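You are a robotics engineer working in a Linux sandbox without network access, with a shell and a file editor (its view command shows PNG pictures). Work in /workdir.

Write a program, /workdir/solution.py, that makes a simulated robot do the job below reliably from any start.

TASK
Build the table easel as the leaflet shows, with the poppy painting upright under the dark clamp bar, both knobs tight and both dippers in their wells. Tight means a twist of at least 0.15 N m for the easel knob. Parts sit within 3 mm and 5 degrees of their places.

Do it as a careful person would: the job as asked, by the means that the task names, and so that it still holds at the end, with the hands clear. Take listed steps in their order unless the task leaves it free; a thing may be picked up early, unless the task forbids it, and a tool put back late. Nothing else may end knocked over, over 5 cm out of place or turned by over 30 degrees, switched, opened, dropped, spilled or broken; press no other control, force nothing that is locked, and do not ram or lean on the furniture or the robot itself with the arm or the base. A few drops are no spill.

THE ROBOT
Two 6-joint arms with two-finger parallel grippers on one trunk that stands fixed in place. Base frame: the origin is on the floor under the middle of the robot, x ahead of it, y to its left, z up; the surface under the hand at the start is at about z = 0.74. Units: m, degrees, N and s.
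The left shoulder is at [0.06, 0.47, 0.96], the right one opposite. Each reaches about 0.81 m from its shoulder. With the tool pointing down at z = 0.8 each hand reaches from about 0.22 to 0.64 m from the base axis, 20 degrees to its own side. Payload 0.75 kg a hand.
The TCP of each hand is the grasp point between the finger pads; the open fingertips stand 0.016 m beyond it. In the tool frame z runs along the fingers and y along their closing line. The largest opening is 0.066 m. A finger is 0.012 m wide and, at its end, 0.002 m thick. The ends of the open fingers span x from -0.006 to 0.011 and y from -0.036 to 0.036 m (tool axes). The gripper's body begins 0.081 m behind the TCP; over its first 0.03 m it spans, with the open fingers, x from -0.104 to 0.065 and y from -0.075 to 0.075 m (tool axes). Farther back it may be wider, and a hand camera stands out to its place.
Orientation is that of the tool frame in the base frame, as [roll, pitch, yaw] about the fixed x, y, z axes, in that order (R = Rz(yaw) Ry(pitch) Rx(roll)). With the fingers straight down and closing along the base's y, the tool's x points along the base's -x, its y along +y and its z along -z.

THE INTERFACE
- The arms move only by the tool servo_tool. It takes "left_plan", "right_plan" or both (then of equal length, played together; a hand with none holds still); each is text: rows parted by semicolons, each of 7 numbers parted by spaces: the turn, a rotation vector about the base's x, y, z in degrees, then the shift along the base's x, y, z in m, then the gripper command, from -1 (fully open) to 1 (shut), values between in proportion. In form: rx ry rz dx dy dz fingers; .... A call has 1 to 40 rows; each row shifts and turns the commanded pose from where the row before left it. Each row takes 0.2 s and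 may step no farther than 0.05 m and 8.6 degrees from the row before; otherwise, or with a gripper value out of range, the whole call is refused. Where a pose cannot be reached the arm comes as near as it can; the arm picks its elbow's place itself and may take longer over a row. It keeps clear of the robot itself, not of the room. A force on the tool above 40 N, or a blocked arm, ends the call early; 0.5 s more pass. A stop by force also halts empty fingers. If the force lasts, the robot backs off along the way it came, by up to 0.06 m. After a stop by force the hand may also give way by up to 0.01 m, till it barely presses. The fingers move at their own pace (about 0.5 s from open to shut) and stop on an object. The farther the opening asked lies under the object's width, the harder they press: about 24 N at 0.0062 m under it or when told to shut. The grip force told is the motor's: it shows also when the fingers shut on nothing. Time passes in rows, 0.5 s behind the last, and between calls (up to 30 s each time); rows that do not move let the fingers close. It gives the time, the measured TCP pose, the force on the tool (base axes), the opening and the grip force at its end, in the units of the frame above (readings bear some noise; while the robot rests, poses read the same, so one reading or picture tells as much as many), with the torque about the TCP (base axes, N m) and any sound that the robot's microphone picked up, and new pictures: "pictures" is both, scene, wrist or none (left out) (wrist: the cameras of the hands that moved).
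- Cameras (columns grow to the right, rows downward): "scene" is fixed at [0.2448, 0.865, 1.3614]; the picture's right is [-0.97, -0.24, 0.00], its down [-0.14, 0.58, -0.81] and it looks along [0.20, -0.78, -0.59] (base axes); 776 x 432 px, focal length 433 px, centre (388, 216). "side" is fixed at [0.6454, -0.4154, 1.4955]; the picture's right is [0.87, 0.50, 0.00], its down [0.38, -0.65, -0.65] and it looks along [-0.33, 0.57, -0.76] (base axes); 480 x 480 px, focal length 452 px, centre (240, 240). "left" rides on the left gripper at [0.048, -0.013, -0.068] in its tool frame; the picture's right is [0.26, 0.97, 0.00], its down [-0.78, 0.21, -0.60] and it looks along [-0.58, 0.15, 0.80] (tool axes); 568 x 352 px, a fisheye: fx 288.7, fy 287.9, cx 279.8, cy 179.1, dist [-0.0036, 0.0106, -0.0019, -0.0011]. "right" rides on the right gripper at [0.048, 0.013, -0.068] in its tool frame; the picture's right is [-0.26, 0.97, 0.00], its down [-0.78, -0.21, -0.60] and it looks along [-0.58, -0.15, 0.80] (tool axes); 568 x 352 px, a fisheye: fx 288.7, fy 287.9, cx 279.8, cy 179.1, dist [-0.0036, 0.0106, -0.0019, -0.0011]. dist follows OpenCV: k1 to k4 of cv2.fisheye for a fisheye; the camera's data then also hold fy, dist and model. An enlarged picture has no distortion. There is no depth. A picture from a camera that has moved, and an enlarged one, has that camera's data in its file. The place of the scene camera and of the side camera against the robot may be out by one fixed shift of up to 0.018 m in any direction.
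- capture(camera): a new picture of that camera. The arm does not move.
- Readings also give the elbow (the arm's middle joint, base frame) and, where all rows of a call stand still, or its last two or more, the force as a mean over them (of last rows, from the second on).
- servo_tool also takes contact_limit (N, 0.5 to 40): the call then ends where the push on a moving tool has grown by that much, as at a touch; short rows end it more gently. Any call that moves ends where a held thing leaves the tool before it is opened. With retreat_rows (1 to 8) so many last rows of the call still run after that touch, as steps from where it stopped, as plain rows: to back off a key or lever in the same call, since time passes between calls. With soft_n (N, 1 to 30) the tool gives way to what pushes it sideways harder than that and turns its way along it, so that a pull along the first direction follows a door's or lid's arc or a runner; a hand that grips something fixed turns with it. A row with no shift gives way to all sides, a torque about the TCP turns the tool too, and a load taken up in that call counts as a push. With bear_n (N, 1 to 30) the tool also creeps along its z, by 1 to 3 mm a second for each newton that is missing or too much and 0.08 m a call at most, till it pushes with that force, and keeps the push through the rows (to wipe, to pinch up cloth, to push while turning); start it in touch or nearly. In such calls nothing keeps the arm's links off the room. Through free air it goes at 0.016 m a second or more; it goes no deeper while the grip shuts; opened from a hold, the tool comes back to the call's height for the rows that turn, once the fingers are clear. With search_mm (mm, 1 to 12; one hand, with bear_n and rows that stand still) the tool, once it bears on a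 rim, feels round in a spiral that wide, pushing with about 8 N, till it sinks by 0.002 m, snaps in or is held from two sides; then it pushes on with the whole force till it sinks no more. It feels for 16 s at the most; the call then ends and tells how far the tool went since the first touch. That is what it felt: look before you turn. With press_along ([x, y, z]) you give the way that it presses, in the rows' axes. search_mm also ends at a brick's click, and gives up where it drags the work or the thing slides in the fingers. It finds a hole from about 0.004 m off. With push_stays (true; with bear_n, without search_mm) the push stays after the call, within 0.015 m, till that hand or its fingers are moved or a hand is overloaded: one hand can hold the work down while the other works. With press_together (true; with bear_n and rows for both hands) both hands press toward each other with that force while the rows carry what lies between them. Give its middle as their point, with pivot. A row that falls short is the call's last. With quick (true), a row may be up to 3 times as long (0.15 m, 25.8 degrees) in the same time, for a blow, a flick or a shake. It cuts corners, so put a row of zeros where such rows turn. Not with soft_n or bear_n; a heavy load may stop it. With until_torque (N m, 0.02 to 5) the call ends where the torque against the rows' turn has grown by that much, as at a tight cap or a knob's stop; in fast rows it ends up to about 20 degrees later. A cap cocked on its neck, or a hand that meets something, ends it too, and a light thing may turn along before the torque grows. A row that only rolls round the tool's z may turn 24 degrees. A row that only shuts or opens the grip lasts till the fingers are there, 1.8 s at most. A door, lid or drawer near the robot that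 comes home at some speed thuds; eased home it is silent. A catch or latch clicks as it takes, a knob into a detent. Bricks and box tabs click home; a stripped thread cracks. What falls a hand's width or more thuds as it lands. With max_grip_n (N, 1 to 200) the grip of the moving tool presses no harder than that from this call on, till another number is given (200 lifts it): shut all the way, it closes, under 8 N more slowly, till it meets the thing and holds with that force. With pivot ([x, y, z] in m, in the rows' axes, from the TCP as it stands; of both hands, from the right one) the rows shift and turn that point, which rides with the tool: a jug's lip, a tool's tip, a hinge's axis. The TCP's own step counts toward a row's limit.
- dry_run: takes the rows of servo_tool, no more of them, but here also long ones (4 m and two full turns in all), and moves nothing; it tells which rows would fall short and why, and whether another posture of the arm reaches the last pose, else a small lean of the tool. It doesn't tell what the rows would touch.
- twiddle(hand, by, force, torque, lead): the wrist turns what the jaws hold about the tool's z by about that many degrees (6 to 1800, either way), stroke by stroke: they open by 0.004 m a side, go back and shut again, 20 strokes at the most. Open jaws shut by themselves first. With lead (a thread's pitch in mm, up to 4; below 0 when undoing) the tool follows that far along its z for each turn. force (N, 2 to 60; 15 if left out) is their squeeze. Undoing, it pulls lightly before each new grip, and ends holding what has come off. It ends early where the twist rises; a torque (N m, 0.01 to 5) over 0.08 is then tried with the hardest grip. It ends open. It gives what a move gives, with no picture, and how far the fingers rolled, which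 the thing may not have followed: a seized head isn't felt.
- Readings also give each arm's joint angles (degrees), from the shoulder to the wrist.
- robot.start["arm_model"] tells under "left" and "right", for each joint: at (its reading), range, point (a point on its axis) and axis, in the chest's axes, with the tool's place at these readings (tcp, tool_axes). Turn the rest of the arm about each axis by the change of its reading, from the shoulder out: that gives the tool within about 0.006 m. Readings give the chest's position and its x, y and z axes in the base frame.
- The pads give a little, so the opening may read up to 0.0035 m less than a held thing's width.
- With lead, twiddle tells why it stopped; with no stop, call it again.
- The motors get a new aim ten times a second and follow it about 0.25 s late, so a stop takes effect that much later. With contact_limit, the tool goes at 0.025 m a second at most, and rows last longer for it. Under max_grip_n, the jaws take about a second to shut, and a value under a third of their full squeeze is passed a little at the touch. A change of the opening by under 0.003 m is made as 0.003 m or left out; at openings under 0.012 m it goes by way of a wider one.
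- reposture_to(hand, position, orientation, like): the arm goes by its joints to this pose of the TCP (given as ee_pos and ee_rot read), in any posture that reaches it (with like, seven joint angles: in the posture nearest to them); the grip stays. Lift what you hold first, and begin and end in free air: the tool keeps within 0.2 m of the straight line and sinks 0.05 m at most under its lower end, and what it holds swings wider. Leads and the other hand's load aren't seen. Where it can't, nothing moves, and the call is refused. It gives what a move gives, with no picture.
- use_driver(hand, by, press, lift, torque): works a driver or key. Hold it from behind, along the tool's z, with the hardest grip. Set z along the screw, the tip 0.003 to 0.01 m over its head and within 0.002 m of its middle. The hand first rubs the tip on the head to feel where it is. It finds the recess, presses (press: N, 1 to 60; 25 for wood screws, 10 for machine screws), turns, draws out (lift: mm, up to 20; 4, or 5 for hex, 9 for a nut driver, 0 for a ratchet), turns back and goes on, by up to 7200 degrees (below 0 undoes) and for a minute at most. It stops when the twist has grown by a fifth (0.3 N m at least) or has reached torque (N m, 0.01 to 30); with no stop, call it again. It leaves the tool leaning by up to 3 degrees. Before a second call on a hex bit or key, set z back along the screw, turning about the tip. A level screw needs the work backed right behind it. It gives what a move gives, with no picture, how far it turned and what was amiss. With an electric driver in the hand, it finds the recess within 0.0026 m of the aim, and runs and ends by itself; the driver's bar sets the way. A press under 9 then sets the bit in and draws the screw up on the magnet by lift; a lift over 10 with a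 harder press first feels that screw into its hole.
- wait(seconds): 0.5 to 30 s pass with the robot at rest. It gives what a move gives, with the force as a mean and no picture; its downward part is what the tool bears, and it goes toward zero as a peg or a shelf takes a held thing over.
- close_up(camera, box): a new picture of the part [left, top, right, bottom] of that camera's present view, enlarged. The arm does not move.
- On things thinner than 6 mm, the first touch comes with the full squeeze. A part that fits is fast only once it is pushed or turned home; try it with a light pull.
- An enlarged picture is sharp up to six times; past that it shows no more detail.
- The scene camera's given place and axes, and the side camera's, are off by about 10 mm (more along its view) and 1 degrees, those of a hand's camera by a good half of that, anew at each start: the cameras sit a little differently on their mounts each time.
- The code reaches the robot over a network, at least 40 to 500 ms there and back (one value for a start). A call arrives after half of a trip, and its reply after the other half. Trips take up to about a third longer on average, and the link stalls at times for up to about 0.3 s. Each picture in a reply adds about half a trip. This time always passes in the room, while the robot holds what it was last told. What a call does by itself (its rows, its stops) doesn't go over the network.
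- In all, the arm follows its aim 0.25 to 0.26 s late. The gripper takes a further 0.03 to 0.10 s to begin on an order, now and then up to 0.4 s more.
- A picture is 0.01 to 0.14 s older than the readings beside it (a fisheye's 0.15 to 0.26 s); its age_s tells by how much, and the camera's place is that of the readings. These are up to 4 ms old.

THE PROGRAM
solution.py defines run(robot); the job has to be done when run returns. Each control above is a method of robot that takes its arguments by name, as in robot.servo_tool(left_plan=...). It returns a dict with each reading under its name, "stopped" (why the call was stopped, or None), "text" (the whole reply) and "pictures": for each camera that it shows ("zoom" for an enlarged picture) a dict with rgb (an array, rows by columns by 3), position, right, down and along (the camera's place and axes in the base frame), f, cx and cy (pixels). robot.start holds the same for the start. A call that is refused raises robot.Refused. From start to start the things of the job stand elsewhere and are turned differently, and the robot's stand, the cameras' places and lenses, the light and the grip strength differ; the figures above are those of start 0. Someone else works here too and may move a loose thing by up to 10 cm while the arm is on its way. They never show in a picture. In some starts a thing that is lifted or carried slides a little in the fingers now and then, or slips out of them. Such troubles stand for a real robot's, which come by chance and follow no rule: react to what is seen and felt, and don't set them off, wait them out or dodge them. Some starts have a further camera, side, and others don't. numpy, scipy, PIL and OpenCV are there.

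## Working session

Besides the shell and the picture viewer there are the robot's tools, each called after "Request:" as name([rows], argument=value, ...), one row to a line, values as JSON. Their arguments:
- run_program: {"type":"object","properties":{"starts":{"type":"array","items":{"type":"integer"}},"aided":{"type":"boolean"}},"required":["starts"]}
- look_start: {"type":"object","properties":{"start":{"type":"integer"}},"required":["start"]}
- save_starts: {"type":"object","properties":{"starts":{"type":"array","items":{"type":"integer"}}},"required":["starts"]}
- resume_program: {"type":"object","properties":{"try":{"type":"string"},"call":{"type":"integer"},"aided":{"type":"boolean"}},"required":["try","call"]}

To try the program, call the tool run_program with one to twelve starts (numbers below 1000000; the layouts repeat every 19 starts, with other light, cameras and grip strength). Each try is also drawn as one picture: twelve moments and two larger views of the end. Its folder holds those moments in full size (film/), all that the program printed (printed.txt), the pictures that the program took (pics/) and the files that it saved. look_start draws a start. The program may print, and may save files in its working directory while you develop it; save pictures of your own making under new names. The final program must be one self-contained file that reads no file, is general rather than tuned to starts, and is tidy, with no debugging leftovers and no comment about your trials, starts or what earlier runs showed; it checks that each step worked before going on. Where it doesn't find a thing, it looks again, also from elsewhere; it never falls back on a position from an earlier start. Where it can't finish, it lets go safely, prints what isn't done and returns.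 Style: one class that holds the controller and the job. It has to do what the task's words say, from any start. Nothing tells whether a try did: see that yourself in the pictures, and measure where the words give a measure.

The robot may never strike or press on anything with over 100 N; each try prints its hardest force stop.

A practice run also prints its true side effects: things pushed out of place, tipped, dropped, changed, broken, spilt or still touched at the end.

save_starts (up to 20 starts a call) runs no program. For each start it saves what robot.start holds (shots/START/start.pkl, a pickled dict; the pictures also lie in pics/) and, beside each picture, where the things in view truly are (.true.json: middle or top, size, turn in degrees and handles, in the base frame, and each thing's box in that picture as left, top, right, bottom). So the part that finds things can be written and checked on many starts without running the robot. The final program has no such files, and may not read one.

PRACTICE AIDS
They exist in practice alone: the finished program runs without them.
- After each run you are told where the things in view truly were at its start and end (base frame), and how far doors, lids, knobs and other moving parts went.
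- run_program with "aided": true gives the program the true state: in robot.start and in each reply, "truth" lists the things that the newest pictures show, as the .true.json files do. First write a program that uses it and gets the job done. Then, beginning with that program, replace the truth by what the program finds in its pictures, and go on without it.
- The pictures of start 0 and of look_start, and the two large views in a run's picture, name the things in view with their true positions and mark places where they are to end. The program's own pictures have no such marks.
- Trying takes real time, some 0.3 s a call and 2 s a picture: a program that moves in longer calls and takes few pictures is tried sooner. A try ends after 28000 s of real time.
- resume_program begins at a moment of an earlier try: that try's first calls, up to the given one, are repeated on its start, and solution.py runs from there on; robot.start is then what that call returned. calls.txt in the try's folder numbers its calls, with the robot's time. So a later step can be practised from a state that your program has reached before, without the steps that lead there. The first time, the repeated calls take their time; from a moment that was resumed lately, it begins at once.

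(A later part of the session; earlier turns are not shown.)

```bash
cd /workdir; cat src/60_motion.py; cat src/40_head.py; cat src/35_parts.py
```

```text
    # ------------------------------------------------------------ planning moves

    def postures(self, hand, tools):
        """The joint angles for tool poses in the world, and the margin (about millimetres) left to the arm's limits."""
        flanges = inverse(self.place(hand + ' shoulder')) @ tools @ self.relative(hand + ' flange', hand)
        q, slack = solve_arm(hand, flanges)
        return q, np.minimum(slack - 8, 3 * joint_room(q - self.arms[hand].offsets))

    def tool_at(self, hand, q):
        return self.place(hand + ' shoulder') @ links(hand, q)[3] @ self.relative(hand, hand + ' flange')

    def own_frames(self, hand):
        return [name for name in self.frames if hand in self.lineage(name)]

    def hand_solids(self, hand, opening=None):
        """The gripper in the tool's frame: with the given opening and empty, or as it is and with its load."""
        arm = self.arms[hand]
        half = (arm.opening if opening is None else opening) / 2
        parts = [(np.eye(4), hand + ' palm'), (shift(y=half), 'finger+'), (shift(y=-half), 'finger-')]
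        if arm.load and opening is None:
            parts.append((self.frames[arm.load].T, self.frames[arm.load].kind))
        return np.concatenate([carried(T, MODELS[kind].solids) for T, kind in parts])

    def obstacles(self, but):
        return np.concatenate([self.all_solids(but), self.keep_out])

    def room(self, hand, q, avoid=None):
        """The clearance of the arm and its load in each posture."""
        moving = np.concatenate([carried(self.tool_at(hand, q), self.hand_solids(hand)), self.arm_solids(hand, q)[:, 1:]], 1)
        fixed = self.obstacles(self.own_frames(hand))
        return clearance(moving, fixed if avoid is None else np.concatenate([fixed, avoid]))

    def swept(self, hand, tools):
        """The room that the arm and its load take in these tool poses."""
        parts = carried(tools, self.hand_solids(hand)), self.arm_solids(hand, self.postures(hand, tools)[0])
        return np.concatenate(parts, 1).reshape(-1, 8, 3)

    def between(self, hand, start, goal, spacing):
        """Postures from one to the other, so close that no point of the hand moves much more than the spacing."""
        corners = apply(self.tool_at(hand, np.linspace(start, goal, 8)), 130 * np.r_[np.eye(3), -np.eye(3)])
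        length = np.linalg.norm(np.diff(corners, axis=0), axis=2).sum(0).max()
        return np.linspace(start, goal, int(max(length / spacing, np.abs(goal - start).max() * 2 / spacing)) + 2)

    def route(self, hand, goal, margin, widening, tilt, direct):
        """Waypoints to the goal that keep a margin to everything; at the ends it may be less, but it has to widen
        from there. A load leans by no more than the tilt beyond what it does at the ends."""
        ends = np.array([self.joints(hand), goal])
        end_room, end_tools = self.room(hand, ends), self.tool_at(hand, ends)
        load = self.arms[hand].load
        up = self.frames[load].T[:3, 2] if load else np.zeros(3)
        lowest = np.cos(min(np.arccos(np.clip(end_tools[:, 2, :3] @ up, -1, 1)).max() + tilt * DEG, np.pi))

        def allowed(q):
            tools = self.tool_at(hand, q)
            away = np.linalg.norm(tools[:, None, :3, 3] - end_tools[:, :3, 3], axis=2)
            need = np.minimum(margin, (end_room - 2 + widening * away).min(1))
            return (self.room(hand, q) >= need) & (tools[:, 2, :3] @ up >= lowest)

        def passable(start, end):
            q = self.between(hand, start, end, 14)
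            return allowed(q[::4]).all() and allowed(q).all()

        if end_room[1] < -1:
            return None
        if direct and passable(*ends):
            return list(ends)
        share = np.clip(self.random.uniform(-.3, 1.3, (400, 1)), 0, 1)
        stray = self.random.normal([0, -.6, -.2, 0, 0, 0], 1, (400, 6)) * self.random.uniform(.3, 1.5, (400, 1))
        vias = ends[0] + share * (ends[1] - ends[0]) + stray * [14, 18, 14, 25, 18, 25]
        vias = vias[(joint_room(vias - self.arms[hand].offsets) > 0) & (vias[:, 2] > 36)]
        vias = vias[np.argsort(np.linalg.norm((vias[:, None] - ends) * [2, 2, 2, 1, 1, .7], axis=2).sum(1))]
        exits, slack = self.postures(hand, np.concatenate([
            shift(z=rise) @ end_tools @ shift(z=-back) for rise, back in ((0, 50), (50, 0), (40, 40), (0, 110), (110, 0), (90, 90))]))
        vias, trees = np.r_[exits[slack > 0], vias], ([[ends[0]]], [[ends[1]]])
        for via in vias[allowed(vias)][:90]:
            reached = [next((path + [via] for path in tree[:1] + sorted(tree[1:], key=lambda p: np.abs(p[-1] - via).sum())[:2]
                             if passable(path[-1], via)), None) for tree in trees]
            if all(reached):
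                return reached[0] + reached[1][-2::-1]
            for tree, path in zip(trees, reached):
                tree += [path] if path else []
        return None

    # ------------------------------------------------------------ moving

    def send(self, hand, aims, touching=False, gone=np.zeros(6)):
        """Plays joint aims as rows; gone is how far each joint goes since it last turned. In free air, whatever lag friction
        does not explain is taken as the aim's own error and so made good by the next move. Tells whether all rows ran."""
        arm, complete = self.arms[hand], True
        for start in range(0, len(aims), 40):
            tools = links(hand, np.array([arm.aim, *aims[start:start + 40]]))[3]
            rows = [np.r_[step_between(a, b) / [1, 1, 1, 1000, 1000, 1000], 1 - 2 * arm.asked / FULL_OPENING]
                    for a, b in zip(tools, tools[1:])]
            plan = '; '.join(' '.join(f'{value:.6f}' for value in row) for row in rows)
            reply = self.note(self.robot.servo_tool(**{hand + '_plan': plan}))
            arm.aim = aims[start:start + 40][-1]
            complete = not reply['stopped'] and 'as far as the arm can' not in reply['text']
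            if not complete:
                arm.aim = arm.read + np.mean(dead_band(hand, arm.read), 0)
            self.check_hold(hand)
            if not complete:
                break
        if not touching:
            sliding = np.where(complete & (np.abs(gone) > .6), np.copysign(np.inf, gone), 0)
            explained = arm.read + np.clip(arm.aim - arm.read + sliding, *dead_band(hand, arm.read))
            arm.aim, arm.made_good = explained, arm.made_good + arm.aim - explained
        return complete

    def follow(self, hand, path, touching=False):
        """Goes through the postures, one a row, with the aim of each joint ahead by its friction."""
        arm, aims, gone = self.arms[hand], [], np.zeros(6)
        path = np.asarray(path) - arm.offsets
        lead = np.clip(arm.aim - arm.read, *dead_band(hand, arm.read))
        ahead = path[np.minimum(np.arange(len(path) - 1) + 3, len(path) - 1)]
        for here, there, change in zip(path, path[1:], ahead - path[:-1]):
            low, high = dead_band(hand, here)
            before, lead = lead, np.where(change > .05, high, np.where(change < -.05, low, lead))
            if not aims and np.abs(lead - before).max() > .4:
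                aims.append(here + lead)
            aims.append(there + lead)
            gone = np.where((there - here) * gone < 0, 0, gone) + there - here
        while True:
            chain = np.array([arm.aim, *aims])
            tools = links(hand, chain)[3]
            steps = np.array([step_between(a, b) for a, b in zip(tools, tools[1:])])
            long = np.flatnonzero((np.linalg.norm(steps[:, :3], axis=1) > 8.4) | (np.linalg.norm(steps[:, 3:], axis=1) > 48))
            if not len(long):
                return self.send(hand, aims, touching, gone)
            aims = list(np.insert(aims, long, (chain[long] + chain[long + 1]) / 2, 0))

    def travel(self, hand, goal):
        """Goes to a posture by a clear route, easing in and out of each leg. If stopped, it goes back and round."""
        for direct in (True, False):
            cares = ((25 if direct else 45, .35, 25), (20, .12, 25), (25, .2, 180), (10, .05, 180))
            waypoints = next(filter(None, (self.route(hand, goal, *care, direct) for care in cares)), None)
            if waypoints is None:
                return False
            path, stride = [waypoints[0]], {None: 18, 'base': 8}.get(self.arms[hand].load, 14)
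            for start, end in zip(waypoints, waypoints[1:]):
                fine, k = self.between(hand, start, end, 2), 0
                while k < len(fine) - 1:
                    k = min(k + int(min(stride, 3 + min(k, len(fine) - k) / 2)), len(fine) - 1)
                    path.append(fine[k])
            if self.follow(hand, path + [goal]):
                return True
            reached = np.argmin(np.abs(np.array(path) - self.joints(hand)).max(1))
            self.follow(hand, [self.joints(hand), *path[:max(reached, 1)][:-6:-1]])
        return False

    def move_to(self, hand, tool):
        require(self.travel(hand, self.postures(hand, tool)[0]), f'the {hand} arm found no clear way')

    def glide(self, hand, goal, pace=8., touching=False):
        """Moves the tool along a straight line, by so many millimetres a row."""
        start = self.place(hand)
        step = step_between(start, goal)
        rows = int(max(np.linalg.norm(step[3:]), 3 * np.linalg.norm(step[:3])) / pace) + 1
        path, margin = self.postures(hand, np.array([blend(start, goal, share) for share in np.linspace(0, 1, rows + 1)]))
        if margin[1:].min() < min(margin[0], -5) - 1 or np.abs(np.diff(path, axis=0)).max() > 45:
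            return False
        return self.follow(hand, path, touching)

    def settle(self, hand, name, goal, tolerance, tries=9):
        """Brings the tool, or a thing that it holds, to within a tolerance for each turn and shift of the goal.
        If much lag has to be made good, something is in the way, and the arm stops pushing."""
        arm = self.arms[hand]
        arm.made_good = np.zeros(6)
        for _ in range(tries):
            if np.all(np.abs(untwist(inverse(goal) @ self.place(name))) <= tolerance):
                return True
            if not self.glide(hand, goal @ self.relative(hand, name), 5):
                break
            if np.linalg.norm((links(hand, arm.read + arm.made_good)[3] - links(hand, arm.read)[3])[:3, 3]) > 9:
                arm.aim = arm.aim + arm.made_good
                self.glide(hand, self.place(hand), touching=True)
                break
        return np.all(np.abs(untwist(inverse(goal) @ self.place(name))) <= 2 * np.asarray(tolerance))

    def set_fingers(self, hand, opening):
        arm = self.arms[hand]
        arm.asked = min(opening, FULL_OPENING)
        self.send(hand, [arm.aim] * 2, touching=True)

    def park(self, hand, posture=PARKED):
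        return np.abs(self.joints(hand) - posture).max() < 5 or self.travel(hand, posture)

# ---------------------------------------------------------------- the job

VIEW_NOISE, RANGE_NOISE = spread(.05, .1), .005
DRIFT = spread(.12, .4)
FITS = .6
MAST_PLAY = spread([.6, .4, .4], .2, MAST[:3, 3])
GRIP_POINT = (3, 0, 8)
PADS, LENS = np.array(bulk(-2, 9, -1, 1, -10, 16).solids), np.array(bulk(-1, 1, -1, 1, -1, 1).solids)
SLIDE, SWING = spread([.7, 4, .7], [4, .2, 4], GRIP_POINT), spread([4, 20, 4], [10, 1, 10], GRIP_POINT)
NUDGED, SHOVED = spread([0, 0, .8], [2, 2, 0]), spread([0, 0, 4], [10, 10, 0])
BACK_OFF, LIFT, HOVER, GAP = 50., 45., 18., 10.
TOLERANCE = np.array([5, 5, 5, 3, 3, 3])
HANDOVER_COST, RELAY_COST = 1.3, 2.5
THREAD_RISE, THREAD_TURN, FIRST_STROKE, TIGHT = 6., 2160., 60., .2
THREAD_START = shift(z=THREAD_RISE - 2)
FURNITURE = np.concatenate([bulk(-300, 172, -900, 900, 0, 858).solids, bulk(170, 1100, -1200, 900, 0, TABLE_HEIGHT).solids])
FLOOR = np.array(bulk(-400, 400, -400, 400, -20, 0).solids)
LOW_AIR = np.array(bulk(170, 1100, -900, 900, 0, TABLE_HEIGHT + 180).solids)
END_FOR_END = {kind: shift(*MODELS[kind].middle) @ turn(axis, 180) @ shift(*-MODELS[kind].middle) for kind, axis in (('clamp bar', Z), ('knob', X))}
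SOUGHT = (*BOARDS, 'painting', 'ledge', 'clamp bar', 'post 1', 'post 2', 'head rail', 'dipper 1', 'dipper 2', 'knob 1', 'knob 2')


def require(condition, complaint):
    if not condition:
        raise RuntimeError(complaint)


class EaselBuilder:
    """Holds what is believed about the scene, the control of the arms and the steps of the job."""

    def __init__(self, robot):
        self.robot = robot
        self.random = np.random.default_rng(0)
        self.frames, self.covariance = {}, np.zeros((0, 0))
        self.lost, self.turned, self.tried = set(), {}, defaultdict(list)
        self.arms, self.lenses, self.tints = {}, dict(robot.start['pictures']), {}
        self.keep_out, self.areas, self.site, self.stop = FURNITURE, None, None, None
        self.add('table', None, shift(z=TABLE_HEIGHT), spread([.1, .1, 0], [0, 0, 2]))
        for hand in HANDS:
            start = read_pose(robot.start, hand)
            read = read_joints(robot.start, hand)
            self.arms[hand] = Record(offsets=np.zeros(6), read=read, aim=read + dead_band(hand, read)[0], load=None,
                                     made_good=np.zeros(6), marks=None, skewed=None, width=0., opening=FULL_OPENING, asked=FULL_OPENING)
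            self.add(hand + ' shoulder', None, SHOULDER[hand], spread(.4, 5))
            self.add(hand + ' flange', hand + ' shoulder', np.eye(4), spread(1.2, 2.5))
            self.add(hand + ' drift', hand + ' flange', np.eye(4), DRIFT)
            self.add(hand, hand + ' drift', np.eye(4), spread(.3, 1), hand + ' palm')
            self.add(hand + ' camera', hand, inverse(start) @ camera_pose(self.lenses[hand]), spread(.5, 4))
            for finger_name in ('finger+', 'finger-'):
                self.add(f'{hand} {finger_name}', hand, np.eye(4), spread(0, [0, .2, 0]), finger_name)
        self.fixed_cameras = [name for name in self.lenses if name not in HANDS]
        for name in self.fixed_cameras:
            self.add(name + ' camera', None, camera_pose(self.lenses[name]), spread(.8, [12, 12, 18]))
        self.note(robot.start)

# ---------------------------------------------------------------- how each part is held and where it goes

def pinches(width, cost, x=0., y=0., z=0., facing=(0, 180), tilt=0., depth=12., skew=0):
    """Tool poses in a part's frame, for all combinations of the values. The fingertips reach depth past the
    point and close along the y axis, turned by facing about z; the tool leans by tilt about the closing line.
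    Skew is the greatest angle by which the fingers may be out of square with the part as they take it up."""
    x, y, z, facing, tilt, depth = grid(*map(np.atleast_1d, (x, y, z, facing, tilt, depth)))
    poses = shift(x, y, z) @ turn(Z, facing) @ turn(Y, tilt) @ turn(X, 180) @ shift(-3, 0, depth - 16)
    return Record(poses=poses, widths=width + 0. * x, skews=skew + 0 * x, costs=cost(Record(x=x, z=z, tilt=abs(tilt))) + 0 * x)


def part(*grips, twins=(0,), entry=0., engaged=25., presses=(3, 6, 9)):
    """Twins are the turns about z that leave a part the same. Entry is the height over its seat at which it starts to
    go in; from engaged on it may be let go. Presses are the depths aimed for below the seat to get it home."""
    return Record(**{key: np.concatenate([getattr(g, key) for g in grips]) for key in ('poses', 'widths', 'skews', 'costs')},
                  twins=turn(Z, twins), entry=entry, engaged=engaged, presses=presses)


def skewed(degrees):
    return shift(z=10) @ turn(X, degrees) @ shift(z=-10)


def tails(tools):
    """A point behind each tool pose, by which grips are told apart."""
    return tools[..., :3, 3] - 100 * tools[..., :3, 2]


AROUND = np.arange(24) * 15
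LEANS = np.arange(-60, 61, 10)
SKEWS = (0, -10, 10, -16, 16, -22, 22)
STUD_START = POST_LENGTH - SOCKET_DEPTH
STUD_END = STUD_TIP - SOCKET_DEPTH
CLAMP_LEVEL = LEDGE_THICKNESS + PAINTING_HEIGHT

PARTS = {
    'base': part(pinches(32, lambda g: g.tilt / 100, x=[-POST_X, POST_X], y=-24, z=14, facing=[90, 270], tilt=LEANS, depth=8),
                 pinches(60.8, lambda g: g.tilt / 100, y=-74.6, z=14, tilt=LEANS, depth=8)),
    'post': part(pinches(16, lambda g: abs(g.z - 125) / 100, z=[100, 125, 150, 175], facing=0,
                         tilt=[sign * t for sign in (1, -1) for t in range(40, 121, 10)], depth=10),
                 twins=(0, 90, 180, 270), entry=SOCKET_DEPTH),
    'ledge': part(pinches(46.2, lambda g: abs(g.x) / 200, x=[-102, -92, -50, -25, 0, 25, 50, 92, 102], y=-6.9, z=8, tilt=LEANS, depth=8),
                  entry=STUD_END),
    'painting': part(pinches(4, lambda g: abs(g.x) / 150, x=[-45, -30, 30, 45], z=140, tilt=LEANS, depth=10),
                     pinches(4, lambda g: abs(g.x) / 150, x=[-15, 0, 15], z=140, tilt=LEANS, depth=10, skew=10),
                     pinches(4, lambda g: abs(g.x) / 75 + .3, x=[-20, 0, 20], z=147, tilt=LEANS, depth=6, skew=22),
                     *(pinches(4, lambda g: .4, x=96 * side, z=[65, 90, 115], facing=facing, depth=7,
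                               tilt=np.arange(30, 111, 10) * side * (1 if facing == 0 else -1))
                       for side, facing in product((1, -1), (0, 180))),
                     entry=10, engaged=5, presses=(2,)),
    'clamp bar': part(pinches(40.2, lambda g: abs(g.x) / 200 + (g.z - 11) / 20, x=np.arange(-84, 85, 21), y=-3.9, z=[11, 17],
                              tilt=LEANS, depth=8, skew=22), entry=STUD_END - CLAMP_LEVEL),
    'head rail': part(pinches(24, lambda g: abs(g.x) / 200, x=np.arange(-80, 81, 20), z=8, facing=0, tilt=LEANS, depth=6),
                      twins=(0, 180), entry=STUD_END - STUD_START, engaged=14),
    'knob': part(pinches(27.6, lambda g: g.tilt / 80, z=15, facing=0, tilt=LEANS[2:-2], depth=11.5),
                 pinches(27.6, lambda g: .8, z=12, facing=0, tilt=[-90, -70, -50, -45, -40, 40, 45, 50, 70, 90], depth=6.5),
                 pinches(27.6, lambda g: 1.2, z=6, facing=0, tilt=[-140, -130, 130, 140], depth=6.5),
                 twins=AROUND, entry=STUD_END - STUD_START - HEAD_THICKNESS),
    'dipper': part(pinches(40, lambda g: g.tilt / 100, z=30, facing=0, tilt=LEANS, depth=9), twins=AROUND, entry=12, engaged=3.7, presses=(3, 6)),
}
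SEATS = {
    'post': MAST @ shift([POST_X, -POST_X], 0, -SOCKET_DEPTH),
    'ledge': MAST[None],
    'painting': MAST @ shift(0, [-11], LEDGE_THICKNESS),
    'clamp bar': MAST @ shift(z=[CLAMP_LEVEL]),
    'head rail': MAST @ shift(z=[STUD_START]),
    'knob': MAST @ shift([POST_X, -POST_X], 0, STUD_START + HEAD_THICKNESS),
    'dipper': WELLS,
}
SMALL = ('knob', 'dipper')
HOSTS = {kind: 'base' if kind in ('post', 'dipper') else 'mast' for kind in SEATS}
```

```bash
cd /workdir; sed -n 1,226p src/30_vision.py; cat dev/logged.py | head -120
```

```text
# ---------------------------------------------------------------- pictures

def camera_pose(picture):
    return pose(np.c_[picture['right'], picture['down'], picture['along']], np.multiply(picture['position'], 1000))


def pixels(picture, points):
    """Where points given in the camera's frame show in the picture."""
    if picture.get('model') == 'fisheye':
        radius = np.hypot(points[..., :1], points[..., 1:2]) + 1e-9
        angle = np.arctan2(radius, points[..., 2:])
        bent = angle * np.polyval([*picture['dist'][::-1], 1], angle ** 2)
        return points[..., :2] * bent / radius * [picture['f'], picture['fy']] + [picture['cx'], picture['cy']]
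    return points[..., :2] / np.maximum(points[..., 2:], 1e-3) * picture['f'] + [picture['cx'], picture['cy']]


def in_frame(picture, points, border=4):
    uv = pixels(picture, points)
    return (points[..., 2] > 10) & np.all((uv > border) & (uv < np.subtract(picture['rgb'].shape[1::-1], border)), -1)


def colours(picture):
    """Log brightness, red over blue and red over green."""
    logs = np.log(picture['rgb'].astype(np.float32) + 20)
    return np.dstack([logs.mean(2), logs[..., 0] - logs[..., 2], logs[..., 0] - logs[..., 1]])


def table_tint(picture):
    """The colour cast of the pale surfaces, which is mostly that of the table."""
    tones = colours(picture)[::3, ::3].reshape(-1, 3)
    tones = tones[picture['rgb'][::3, ::3].max(2).ravel() < 250]
    pale = tones[tones[:, 0] > np.percentile(tones[:, 0], 90) - .25]
    return np.float32([0, *np.median(pale[:, 1:], 0)])


def ramp(value, zero, one):
    return np.clip((value - zero) / (one - zero), 0, 1)


def likeness(tones):
    """How much the tones look like each material."""
    light, warmth = tones[..., 0], tones[..., 1]
    return np.stack([np.ones_like(light), ramp(warmth, .06, .22), ramp(warmth, 0, -.08),
                     ramp(light, 5, 4.5) * ramp(warmth, .25, .12)])


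def outline(body, picture, eye, blockers):
    """The model's edge points that the picture shows. The eye's pose and the blockers are in the model's frame."""
    points, along, m, n, bevel, material = np.split(body.samples, [3, 6, 9, 12, 13], 1)
    ray = unit(eye[:3, 3] - points)
    least, most = np.sort([(m * ray).sum(1), (n * ray).sum(1)], 0)
    outward = unit(np.cross(along, ray))
    outward *= np.where((outward * (m + n)).sum(1, keepdims=True) < 0, -1, 1)
    rim = (least <= 0)[:, None]
    rows = np.c_[points + bevel * (np.where(rim, outward, unit(m + n)) - m - n), points + .4 * unit(m + n),
                 along, outward, rim, material]
    rows = rows[(most > .02) & (rim[:, 0] | (least > .12)) & (np.abs((along * ray).sum(1)) < .97)]
    for radius, z0, z1, material in body.tubes:
        distance = np.hypot(*eye[:2, 3])
        if distance > max(2 * radius, .2 * abs(eye[2, 3])):
            sides = turn(Z, heading(eye[:3, 3]) + np.array([1, -1]) * np.arccos(radius / distance) / DEG)[:, :3, 0]
            rows = np.r_[rows, [np.r_[radius * side + z * Z, (radius + .4) * side + z * Z, Z, side, 1, material]
                                for side, z in product(sides, np.linspace(z0 + 1, z1 - 1, 6))]]
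    rows = rows[in_frame(picture, apply(inverse(eye), rows[:, :3]))]
    if len(rows):
        rows = rows[~hidden(rows[:, 3:6], eye[:3, 3], blockers)]
    seen = apply(inverse(eye), rows[:, :3])
    uv = pixels(picture, seen)
    slope = np.stack([(pixels(picture, seen + .01 * axis) - uv) / .01 for axis in eye[:3, :3]], 2)
    tangent = unit(np.einsum('nij,nj->ni', slope, rows[:, 6:9]))
    normal = tangent[:, ::-1] * [1, -1]
    normal *= np.where(np.einsum('ni,nij,nj->n', normal, slope, rows[:, 9:12]) < 0, -1, 1)[:, None]
    gradient = np.einsum('ni,nij->nj', normal, slope)
    return Record(points=rows[:, :3], uv=uv, tangent=tangent, normal=normal, scale=np.linalg.norm(gradient, axis=1),
                  rim=rows[:, 12] > 0, material=rows[:, 13].astype(int), slopes=np.c_[np.cross(rows[:, :3], gradient) * DEG, gradient])


def changes(strips):
    """How fast the tones change along each strip."""
    return np.sqrt(gaussian_filter1d(strips, .9, axis=1, order=1, mode='nearest') ** 2 @ [1, 2, 2])


def grain(tones):
    """How strong the false edges get that a picture's noise makes, times the brightness there."""
    smooth = cv2.blur(tones, (1, 6))[::4]
    return 3.5 * np.median(changes(smooth) * np.exp(smooth[..., 0]))


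def edges_across(view, line, reach):
    """The offsets (pixels) and strengths of the five best edges across each point of an outline."""
    steps = np.arange(-reach - 4, reach + 5)
    uv = (line.uv[:, None] + steps[:, None] * line.normal[:, None] - .5).astype(np.float32)
    tangent = line.tangent[:, None].astype(np.float32)
    strips = np.mean([cv2.remap(view.tones, uv + k * tangent, None, cv2.INTER_LINEAR, borderMode=cv2.BORDER_REPLICATE)
                      for k in (-2.5, -1.2, 0, 1.2, 2.5)], 0)
    change, like = changes(strips), likeness(strips)[line.material, np.arange(len(uv))]
    inside, outside = np.maximum(like[:, :-6], like[:, 1:-5]), np.maximum(like[:, 6:], like[:, 5:-1])
    fitting = np.where(line.rim[:, None], inside, np.minimum(inside, outside))
    before, peak, after = change[:, 2:-4], change[:, 3:-3], change[:, 4:-2]
    faint = .03 ** 2 + (view.grain * np.exp(-strips[:, 3:-3, 0])) ** 2
    strength = np.where((peak > before) & (peak >= after), peak ** 2 / (peak ** 2 + faint) * (.1 + .9 * fitting), 0)
    offset = steps[3:-3] + np.clip(.5 * (before - after) / np.minimum(before - 2 * peak + after, -1e-9), -1, 1)
    best = np.argsort(-strength * np.exp(-.5 * (steps[3:-3] / steps[-1]) ** 2), axis=1)[:, :5]
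    return np.take_along_axis(offset, best, 1), np.take_along_axis(strength, best, 1)


def contrast(tones, line, moves, margin):
    """For each shift of a thing, how much lighter the picture is just outside its outline than just inside."""
    def light(side):
        uv = line.uv + (moves @ line.slopes[:, 3:].T + side * margin * line.scale)[..., None] * line.normal
        return cv2.remap(tones[..., 0], np.float32(uv - .5), None, cv2.INTER_LINEAR, borderMode=cv2.BORDER_REPLICATE)
    return np.clip(light(1) - light(-1), -1, 1) @ line.rim


def pull_onto_edges(slopes, scale, offset, strength, guess, tries, widths):
    """Moves each try (in standard deviations, from the guess) onto the edges and gives the best."""
    noise = ((.4 * scale) ** 2 + .6) * max(1, len(scale) / 40)
    for width in widths:
        miss = offset - ((tries - guess) @ slopes.T)[..., None]
        weight = strength * np.exp(-.5 * (miss / np.maximum(width * scale, .8)[:, None]) ** 2)
        total = weight.sum(2) + .15
        stiffness = (slopes.T * (weight.sum(2) / total / noise)[:, None]) @ slopes + np.eye(6)
        pull = ((weight * miss).sum(2) / total / noise) @ slopes - tries
        tries = tries + np.linalg.solve(stiffness, pull[..., None])[..., 0]
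    best = np.argmax(np.log(total).sum(1) - (tries ** 2).sum(1))
    return tries[best], np.linalg.inv(stiffness[best]), weight[best].max(1) > .2


# ---------------------------------------------------------------- recognising things

PALE, TEAL = [-.1, .32, .14], [-.48, -.2, -.12]
FIELD, CELL, COARSE = np.array([[200, -620], [800, 620]]), 3, 4
BOARDS = {'left board': 1, 'right board': -1}


def look(tone, vary=.25, rests=([0, 0, 0],), marks=(), marks_vary=(.4, .1, .06)):
    """Tone is that of the top faces, against the table. Rests are the turns in which the thing lies still.
    A mark is a point, its normal and its tone; marks tell apart poses that have the same outline."""
    return Record(tone=tone, vary=[vary, .13, .07], rests=turned(rests), marks_vary=marks_vary,
                  marks=np.reshape([np.concatenate(mark) for mark in marks], (-1, 9)))


GRASS, SKY, CANVAS, BRASS, PLASTIC, STEEL = np.array(
    [[-.7, .29, -.07], [-.33, -.22, -.13], [-.35, .15, .05], [-.9, .75, .22], [-1.1, -.08, -.02], [-.4, -.03, 0]])
LOOKS = {
    'base': look(PALE),
    'left board': look(TEAL),
    'right board': look(TEAL),
    'painting': look([.1, .03, .01], rests=[[0, 0, 0], [0, 180, 0]], marks=[mark for x in (-80, -60, 60, 80) for mark in (
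        ([x, -2, 12], -Y, GRASS), ([x, -2, 138], -Y, SKY), ([x, 2, 90], Y, CANVAS))]),
    'ledge': look(PALE),
    'clamp bar': look([-.73, .35, .22], rests=[[0, 0, 0], [-12.3, 0, 0]]),
    'post': look(PALE, rests=[[90, 0, 0]], marks=[([0, 1, z], Y, BRASS) for z in (246, 250, 254)], marks_vary=(.5, .35, .15)),
    'head rail': look(PALE),
    'dipper': look([-.8, -.1, -.05], .6),
    'knob': look(PLASTIC, .35, rests=[[0, 0, 0], [90, 0, 0]], marks=[
        mark for side in (X, Y, -X, -Y) for mark in ((6 * side + 18 * Z, Z, PLASTIC), (6 * side, -Z, STEEL))]),
}


def edge_distances(tones):
    """For each of eight directions, the distance (quarter pixels) to the nearest edge that faces that way."""
    smooth = cv2.GaussianBlur(tones * np.float32([1, 1.4, 1.4]), (0, 0), .8)
    slopes = np.array([cv2.Sobel(smooth, cv2.CV_32F, *order) for order in ((1, 0), (0, 1))]) / 8
    dx, dy = np.take_along_axis(slopes, np.argmax((slopes ** 2).sum(0), 2)[None, :, :, None], 3)[..., 0]
    edges = cv2.Canny(np.int16(1000 * dx), np.int16(1000 * dy), 22, 40, L2gradient=True) > 0
    facing = np.arctan2(dy, dx) / DEG
    apart = [cv2.distanceTransform(np.uint8(~edges | (np.abs(wrap(2 * facing - 45 * k)) > 42)), cv2.DIST_L2, 3) for k in range(8)]
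    return np.uint8(np.minimum(4 * np.array(apart), 255))


def covered(picture, eye, solids):
    """Which coarse pixels of the picture the solids cover."""
    rows, columns = np.mgrid[:picture['rgb'].shape[0]:COARSE, :picture['rgb'].shape[1]:COARSE] + COARSE / 2
    plane = np.c_[columns.ravel() - picture['cx'], rows.ravel() - picture['cy']] / picture['f']
    radius = np.linalg.norm(plane, axis=1, keepdims=True)
    angle = radius if picture.get('model') == 'fisheye' else np.arctan(radius)
    far = apply(eye, 4000 * np.c_[unit(plane) * np.sin(angle), np.cos(angle)])
    mask = np.zeros(len(far), bool)
    for solid in solids:
        offsets = solid - eye[:3, 3]
        axis = unit(offsets.mean(0))
        near = np.flatnonzero((far - eye[:3, 3]) @ axis > 4000 * (unit(offsets) @ axis).min() - 1)
        if len(near):
            mask[near] |= hidden(far[near], eye[:3, 3], solid[None])
    return cv2.dilate(np.uint8(mask.reshape(rows.shape)), np.ones((2, 2))) > 0


def agreement(view, kind, poses, tolerance, count):
    """For each pose, over about count points: the summed fit and the summed weight of the colours, and with a
    tolerance also of the edges and the marks. A point that something else covers counts little, and as a poor fit."""
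    samples, looks, picture = MODELS[kind].samples, LOOKS[kind], view.picture
    samples = samples[np.linspace(0, len(samples) - 1, min(count, len(samples))).astype(int)]
    points, along, m, n, _, material = np.split(samples, [3, 6, 9, 12, 13], 1)
    T = np.float32(inverse(view.eye) @ poses)
    eyes, size = inverse(T)[:, None, :3, 3], np.array(picture['rgb'].shape[1::-1])

    def total(uv, facing, fit):
        column, row = np.moveaxis(np.clip(uv, 0, size - 1).astype(int), -1, 0)
        weight = facing & (uv[..., 0] > 2) & (uv[..., 1] > 2) & (column < size[0] - 2) & (row < size[1] - 2)
        taken = view.taken[row // COARSE, column // COARSE]
        return [(weight * np.where(taken, .04, fit(row, column))).sum(1), (weight * np.where(taken, .2, 1)).sum(1)]

    def tone_fit(spots, normals, tones, vary):
        return total(pixels(picture, apply(T, spots)), (unit(eyes - spots) * normals).sum(-1) > .2,
                     lambda *at: np.exp(-.5 * (((view.tones[at] - tones - view.level * X) / vary) ** 2).sum(-1)))

    upper = ((m - n) @ looks.rests[0, 2, :3] >= 0)[:, None]
    face, side = np.where(upper, m, n), np.where(upper, n, m)
    shade = np.clip(1 - poses[:, 2, :3] @ face.T, 0, 1)[..., None]
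    tones = np.where((material == WOOD) & (kind in BOARDS), PALE, looks.tone) - .55 * shade * X
    sums = tone_fit(points - 3.5 * side, face, tones, looks.vary * (1 + .6 * shade))
    if tolerance:
        uv, rays = pixels(picture, apply(T, points)), eyes - points
        direction = np.round(heading(pixels(picture, apply(T, points + along)) - uv) / 22.5 + 4).astype(int) % 8
        slack = 4 * np.maximum(tolerance * picture['f'] / np.linalg.norm(rays, axis=-1), 1.3)
        sums += total(uv, np.maximum((rays * m).sum(-1), (rays * n).sum(-1)) > 0,
                      lambda *at: np.exp(-.5 * (view.distances[(direction, *at)] / slack) ** 2))
        sums += tone_fit(*np.split(looks.marks, 3, 1), looks.marks_vary)
    return np.array(sums)


def merged(sums):
    """One score, from 0 to 1, for the sums of agreement."""
    colour, *rest = sums[::2] / (sums[1::2] + np.array([2, 4, .5])[:len(sums) // 2, None])
    return np.sqrt(colour) * rest[0] * np.where(sums[5] > 0, .7 + .4 * rest[1], 1) if rest else colour
from aid import *
import traceback
class Logged(Debug):
    def say(s,*a): print('[%d]'%s.robot.n,*a,flush=True)
    record=None
    def view(s,camera,picture):
        if s.record is not None: s.record.append((camera,picture,{k:v for k,v in s.reply.items() if k not in('pictures','truth')}))
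        return super().view(camera,picture)
    def survey(s):
        s.record=[]; super().survey()
        pickle.dump(dict(start=s.robot.start,views=s.record),open('views.pk','wb')); s.record=None
        s.say('things',' | '.join('%s %.0f %.0f %.0f %.0f'%(n,*apply(s.place(n),MODELS[s.frames[n].kind].middle),heading(s.place(n)[:3,2 if 'post' in n else 0])) for n in s.things()),'LOST',s.lost)
    def seek(s,views,name,kind):
        f=super().seek(views,name,kind); s.found=f; return f
    def relocate(s,views,name):
        r=super().relocate(views,name); f=s.found
        if r: s.say('   found',name,'%.2f'%f.score,'askew'*f.askew,np.round(apply(f.T,MODELS[s.frames[name].kind].middle)),'up',np.round(f.T[2,:3],2),'yaw %.0f'%heading(f.T[:3,2 if 'post' in name else 0]),len(views))
        return r
    def register(s,view,names):
        r=super().register(view,names)
        if not r: s.say('   unregistered',view.camera,view.n)
        return r
    def search(s,views,names):
        s.say('search',names if len(names)<12 else 'all'); super().search(views,names); s.say('searched; lost',s.lost)
    def choose_site(s):
        s.rehearsing=True; s.merits=[]; t=time.process_time(); r=super().choose_site(); s.rehearsing=False
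        s.say('site',r[:2,3].round(),'%.0f'%heading(r[:3,0]),np.round(s.merits,1).tolist(),'cpu %.0f'%(time.process_time()-t)); return r
    rehearsing=False
    def rehearse(s,site,to_beat):
        r=super().rehearse(site,to_beat); s.merits.append(r); return r
    def pick_up(s,plan):
        s.say('pick',plan.name,plan.hand,'skew',plan.skew,'merit %.2f'%plan.merit,plan.grip[:3,3].round(),plan.grip[:3,2])
        return super().pick_up(plan)
    def close_on(s,plan,*f,**k):
        off=untwist(s.relative(plan.name,plan.hand)@plan.grip); super().close_on(plan,*f,**k); s.grip=plan.grip; a=s.arms[plan.hand]; s.say('  closed',off.round(1),untwist(s.relative(plan.name,plan.hand)@plan.grip).round(1),'%.1f'%a.opening,s.reply[plan.hand+'_grasp_force'],'marks',a.marks and len(a.marks.uv))
    def relabel(s,name,twin):
        super().relabel(name,twin); s.grip=inverse(twin)@s.grip
    def check_load(s,hand,*a):
        s.how=''; super().check_load(hand,*a); n=s.arms[hand].load; s.say('  load',s.how or 'kept',untwist(s.relative(n,hand)@s.grip).round(1),'blur %.1f'%s.blur(n,hand),'%.1f'%s.arms[hand].opening)
    how=''
    def track_load(s,hand,*a):
        n=s.arms[hand].load; T=s.frames[n].T; r=super().track_load(hand,*a); s.how+='lost' if not r else '' if s.frames[n].T is T else 'MOVED'; return r
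    def measure_load(s,hand,*a): s.how+='meas'; super().measure_load(hand,*a)
    def hollowness(s,view,name):
        r=super().hollowness(view,name); s.say('   hollow %.2f'%r); return r
    def seek_load(s,hand):
        n=s.arms[hand].load; T=s.frames[n].T; sc=s.score; got=[]
        def score(*a,**k): got.append(sc(*a,**k)); return got[-1]
        s.score=score
        try: r=super().seek_load(hand)
        finally: del s.score
        s.say('   seek load',r,'%.2f near %.2f'%(got[0].max(),got[0][560:660].max()),untwist(s.frames[n].T@inverse(T)).round()); return r
    def come_down(s,hand,name,seat):
        n=s.robot.n; super().come_down(hand,name,seat); s.say('      came',s.robot.n-n,s.error_at(name,seat@shift(z=PARTS[s.frames[name].kind].entry+1.5)).round(1))
    def on_stud(s,hand,name,seat):
        e=s.error_at(name,seat).round(1); r=super().on_stud(hand,name,seat); s.say('  on stud',r,e,s.error_at(name,seat).round(1)); return r
    def glide(s,hand,goal,*a,**k):
        n=s.robot.n; r=super().glide(hand,goal,*a,**k)
        if n==s.robot.n: s.say('      glide refused',hand,step_between(s.place(hand),goal))
        return r
    def settle(s,hand,name,goal,*a,**k):
        n=s.robot.n; r=super().settle(hand,name,goal,*a,**k); A=s.arms[hand]; d=np.linalg.norm((links(hand,A.read+A.made_good)[3]-links(hand,A.read)[3])[:3,3])
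        if d>5 or not r: s.say('      settle',name,r,s.robot.n-n,'made good %.1f'%d,untwist(inverse(goal)@s.place(name)).round(1))
        return r
    def send(s,hand,aims,touching=False,gone=np.zeros(6),**k):
        A=s.arms[hand]; before=np.r_[A.aim,A.read]; r=super().send(hand,aims,touching,gone,**k)
        with open('sends.txt','a') as f: print(s.robot.n,HANDS.index(hand),int(touching),int(r),int(bool(A.load)),len(aims),*np.round(np.r_[before,aims[-1],A.read,gone],2),file=f)
        return r
    def next_stop(s):
        r=super().next_stop()
        if r is not s.site: s.say('stopover',r[:2,3].round())
        return r
    def travel(s,hand,goal):
        r=super().travel(hand,goal)
        if not r: s.say('      no travel',hand,s.joints(hand).round(),goal.round(),s.room(hand,np.array([s.joints(hand),goal])).round())
        return r
    def release(s,hand):
        f=sys._getframe(1)
        if f.f_code.co_name=='tighten':
            name,felt,free=(f.f_locals[k] for k in ('name','felt','free'))
            if len(felt)>1 or not felt or len(free)<4: s.say('   stroke',s.turned[name],np.round(felt,2).tolist(),'%.2f'%np.median(free),[round(a.opening,1) for a in s.arms.values()])
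        super().release(hand)
    def persist(s,step,*args,**k):
        def traced(*a):
            try: step(*a)
            except (ValueError,LookupError): traceback.print_exc(file=sys.stdout); raise
        return super().persist(step if step in (s.survey,s.clear) else traced,*args,**k)
    def plan_strokes(s,name,seat):
        p=super().plan_strokes(name,seat)
        if not s.rehearsing and p: s.say('  strokes',p.hand,p.stroke,'lean %.0f'%np.degrees(np.arccos(-p.grip[2,2])),'%.2f'%p.merit,s.turned[name])
        return p
    def hand_over(s,giver,plan): s.say('handover',giver,plan.grip[:3,3].round(),plan.grip[:3,2]); return super().hand_over(giver,plan)
    def set_down(s,hand,place): s.say('set down',place[:3,3].round(),'%.0f'%heading(place[:3,0])); return super().set_down(hand,place)
    def wiggle(s,hand,name,seat,h):
        n=s.robot.n; super().wiggle(hand,name,seat,h)
        if n!=s.robot.n: s.say('      wiggled',s.robot.n-n,s.error_at(name,seat).round(1))
    def calibrate(s,hand):
        T=s.frames[hand+' camera'].T; r=super().calibrate(hand); s.say('calibrated',hand,r,step_between(T,s.frames[hand+' camera'].T).round(1)); return r
    def peer(s,hand):
        n=s.arms[hand].load; k=s.frames[n].kind; T=s.relative(n,HOSTS[k]); r=super().peer(hand)
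        if k in SMALL: s.say('  peer',r,(s.relative(n,HOSTS[k])-T)[:3,3].round(1),sd(s.doubt(n,HOSTS[k])),s.cur and s.cur[2])
        return r
    def refit(s,name,seat): s.say('refit',name); return super().refit(name,seat)
    def inspect(s,hand,name,*a,**k):
        H=HOSTS[s.frames[name].kind]; T=s.relative(name,H); r=super().inspect(hand,name,*a,**k); s.say('  inspect',r,(s.relative(name,H)-T)[:3,3].round(1),sd(s.doubt(name,H))[3:],s.cur and s.cur[2]); return r
    def slide(s,hand,name,seat,height,*a):
        super().slide(hand,name,seat,height,*a); s.say('      slid %.0f'%height,s.error_at(name,seat@shift(z=height)).round(1),s.reply[hand+'_force'])
    def lower(s,hand,name,seat):
        try: return super().lower(hand,name,seat)
        finally: s.say('  lowered',s.error_at(name,seat).round(1),s.reply[hand+'_force'])
    def check_seated(s,name,seat):
        r=super().check_seated(name,seat); s.say('  seated',r,untwist(inverse(seat)@s.frames[name].T).round(1),'| true z',' '.join('%s %.0f'%(t['name'].split()[1][:4],t['centre'][2]*1000) for t in s.robot.true if 'centre' in t and (t['centre'][2]>.8 and 'leaflet' not in t['name'] or 'dipper' in t['name'])),s.lateral()); return r
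    def lateral(s):
        c={k:np.array(t['centre'])*1000 for t in s.robot.true for k in ('ledge','poppy') if k in t['name'] and 'centre' in t}
        return 'LAT %.1f'%((c['poppy']-c['ledge'])@s.place('base')[:3,0]) if len(c)==2 and c['poppy'][2]>880 else ''
    def go(s,first=0,last=99):
        out=sys.stdout; sys.stdout=open('log.txt','w',buffering=1)
        try:
            for i,(what,step,args) in enumerate(s.steps()):
                if first<=i<=last:
```

```bash
cd /workdir; grep -n "painting\|def body\|def box\|def sample\|SOCKET_DEPTH\|spacing" src/20_shapes.py | head -30; grep -n "def spread" -A8 src/10_geometry.py; sed -n 1,70p src/20_shapes.py; grep -n "def offline" -A25 dev/aid.py; ls runs/059_start156/*.pk
```

```text
6:POST_X, POST_LENGTH, STUD_TIP, SOCKET_DEPTH = 75., 240., 263., 36.
118:    'painting': [block(-100, 100, -2, 2, 0, PAINTING_HEIGHT, ANY, 0)],
80:def spread(turning=0., shifting=0., pivot=(0, 0, 0)):
81-    """The covariance of a pose that may be off by so much about and along its axes."""
82-    A = adjoint(shift(*pivot))
83-    return A @ np.diag(np.r_[np.broadcast_to(turning, 3), np.broadcast_to(shifting, 3)] ** 2.) @ A.T
84-
85-
86-def heading(direction):
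87-    return np.arctan2(direction[..., 1], direction[..., 0]) / DEG
88-
# ---------------------------------------------------------------- models of the things

ANY, WOOD, BOARD, BLACK = range(4)
TABLE_HEIGHT = 740.
BOARD_TOP, HOLDER_Y = 9., 135.
POST_X, POST_LENGTH, STUD_TIP, SOCKET_DEPTH = 75., 240., 263., 36.
MAST = shift(0, 12.4, 63.1) @ turn(X, -10)    # between the sockets' mouths, z along the posts
WELLS = shift([-35, 35], -74.2, 10)
LEDGE_THICKNESS, PAINTING_HEIGHT, HEAD_THICKNESS = 14., 150., 14.
UNDERSIDE = [(0, k) for k in range(4)]
TOPSIDE = [(1, k) for k in range(4)]


def rectangle(x0, x1, y0, y1, z):
    return np.array([[x0, y0, z], [x1, y0, z], [x1, y1, z], [x0, y1, z]], float)


def square(half, z, x=0):
    return rectangle(x - half, x + half, -half, half, z)


def piece(solids=(), edges=(), tubes=()):
    """Solids have eight corners; an edge has two ends, the normals of its two faces, a bevel and a material."""
    return Record(solids=list(solids), edges=list(edges), tubes=list(tubes))


def joined(pieces):
    return piece(*(sum((getattr(p, key) for p in pieces), []) for key in ('solids', 'edges', 'tubes')))


def placed(part, T):
    R = T[:3, :3]
    return piece([apply(T, s) for s in part.solids],
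                 [(apply(T, a), apply(T, b), R @ m, R @ n, *rest) for a, b, m, n, *rest in part.edges])


def prism(rings, material=WOOD, bevel=0., skip=()):
    """A body through level rectangles. Skip names edges to leave out: (ring, side), or a corner."""
    rings = np.array(rings)
    after = np.roll(rings, -1, 1)
    sides = unit(np.cross(after[:-1] - rings[:-1], rings[1:] - rings[:-1]))
    faces = np.concatenate([[[-Z] * 4], sides, [[Z] * 4]])
    edges = [(rings[i, k], after[i, k], faces[i, k], faces[i + 1, k], bevel, material)
             for i, k in product(range(len(rings)), range(4)) if (i, k) not in skip]
    edges += [(rings[i, k], rings[i + 1, k], sides[i, k - 1], sides[i, k], bevel, material)
              for i, k in product(range(len(sides)), range(4)) if k not in skip]
    return piece(np.concatenate([rings[:-1], rings[1:]], 1), edges)


def block(x0, x1, y0, y1, z0, z1, material=WOOD, bevel=1., skip=()):
    return prism([rectangle(x0, x1, y0, y1, z0), rectangle(x0, x1, y0, y1, z1)], material, bevel, skip)


def bulk(*extent):
    return piece(block(*extent).solids)


def mouth(ring):
    return piece(edges=[(a, b, Z, unit(np.cross(Z, b - a)), 0., WOOD) for a, b in zip(ring, np.roll(ring, -1, 0))])


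def hoop(centre, radius, up, outward, material=WOOD, count=24):
    axes = turn(Z, np.arange(count) * 360 / count)[:, :3, :3]
    return piece(edges=[(centre + radius * R[:, 0] - .01 * R[:, 1], centre + radius * R[:, 0] + .01 * R[:, 1],
                         up * Z, outward * R[:, 0], 0., material) for R in axes])


def tube(radius, z0, z1, material):
    half = (radius - .2) / np.sqrt(2)
    core = np.r_[square(half, z0), square(half, z1)]
91:def offline(ck):
92-    b=Debug.__new__(Debug); b.__dict__.update(load(ck)); b.cur=None; b.keep=False; return b
runs/059_start156/ck_s0.pk
runs/059_start156/ck_s1.pk
runs/059_start156/ck_s10.pk
runs/059_start156/ck_s11.pk
runs/059_start156/ck_s12.pk
runs/059_start156/ck_s13.pk
runs/059_start156/ck_s14.pk
runs/059_start156/ck_s15.pk
runs/059_start156/ck_s2.pk
runs/059_start156/ck_s3.pk
runs/059_start156/ck_s4.pk
runs/059_start156/ck_s5.pk
runs/059_start156/ck_s6.pk
runs/059_start156/ck_s7.pk
runs/059_start156/ck_s8.pk
runs/059_start156/ck_s9.pk
runs/059_start156/views.pk
```

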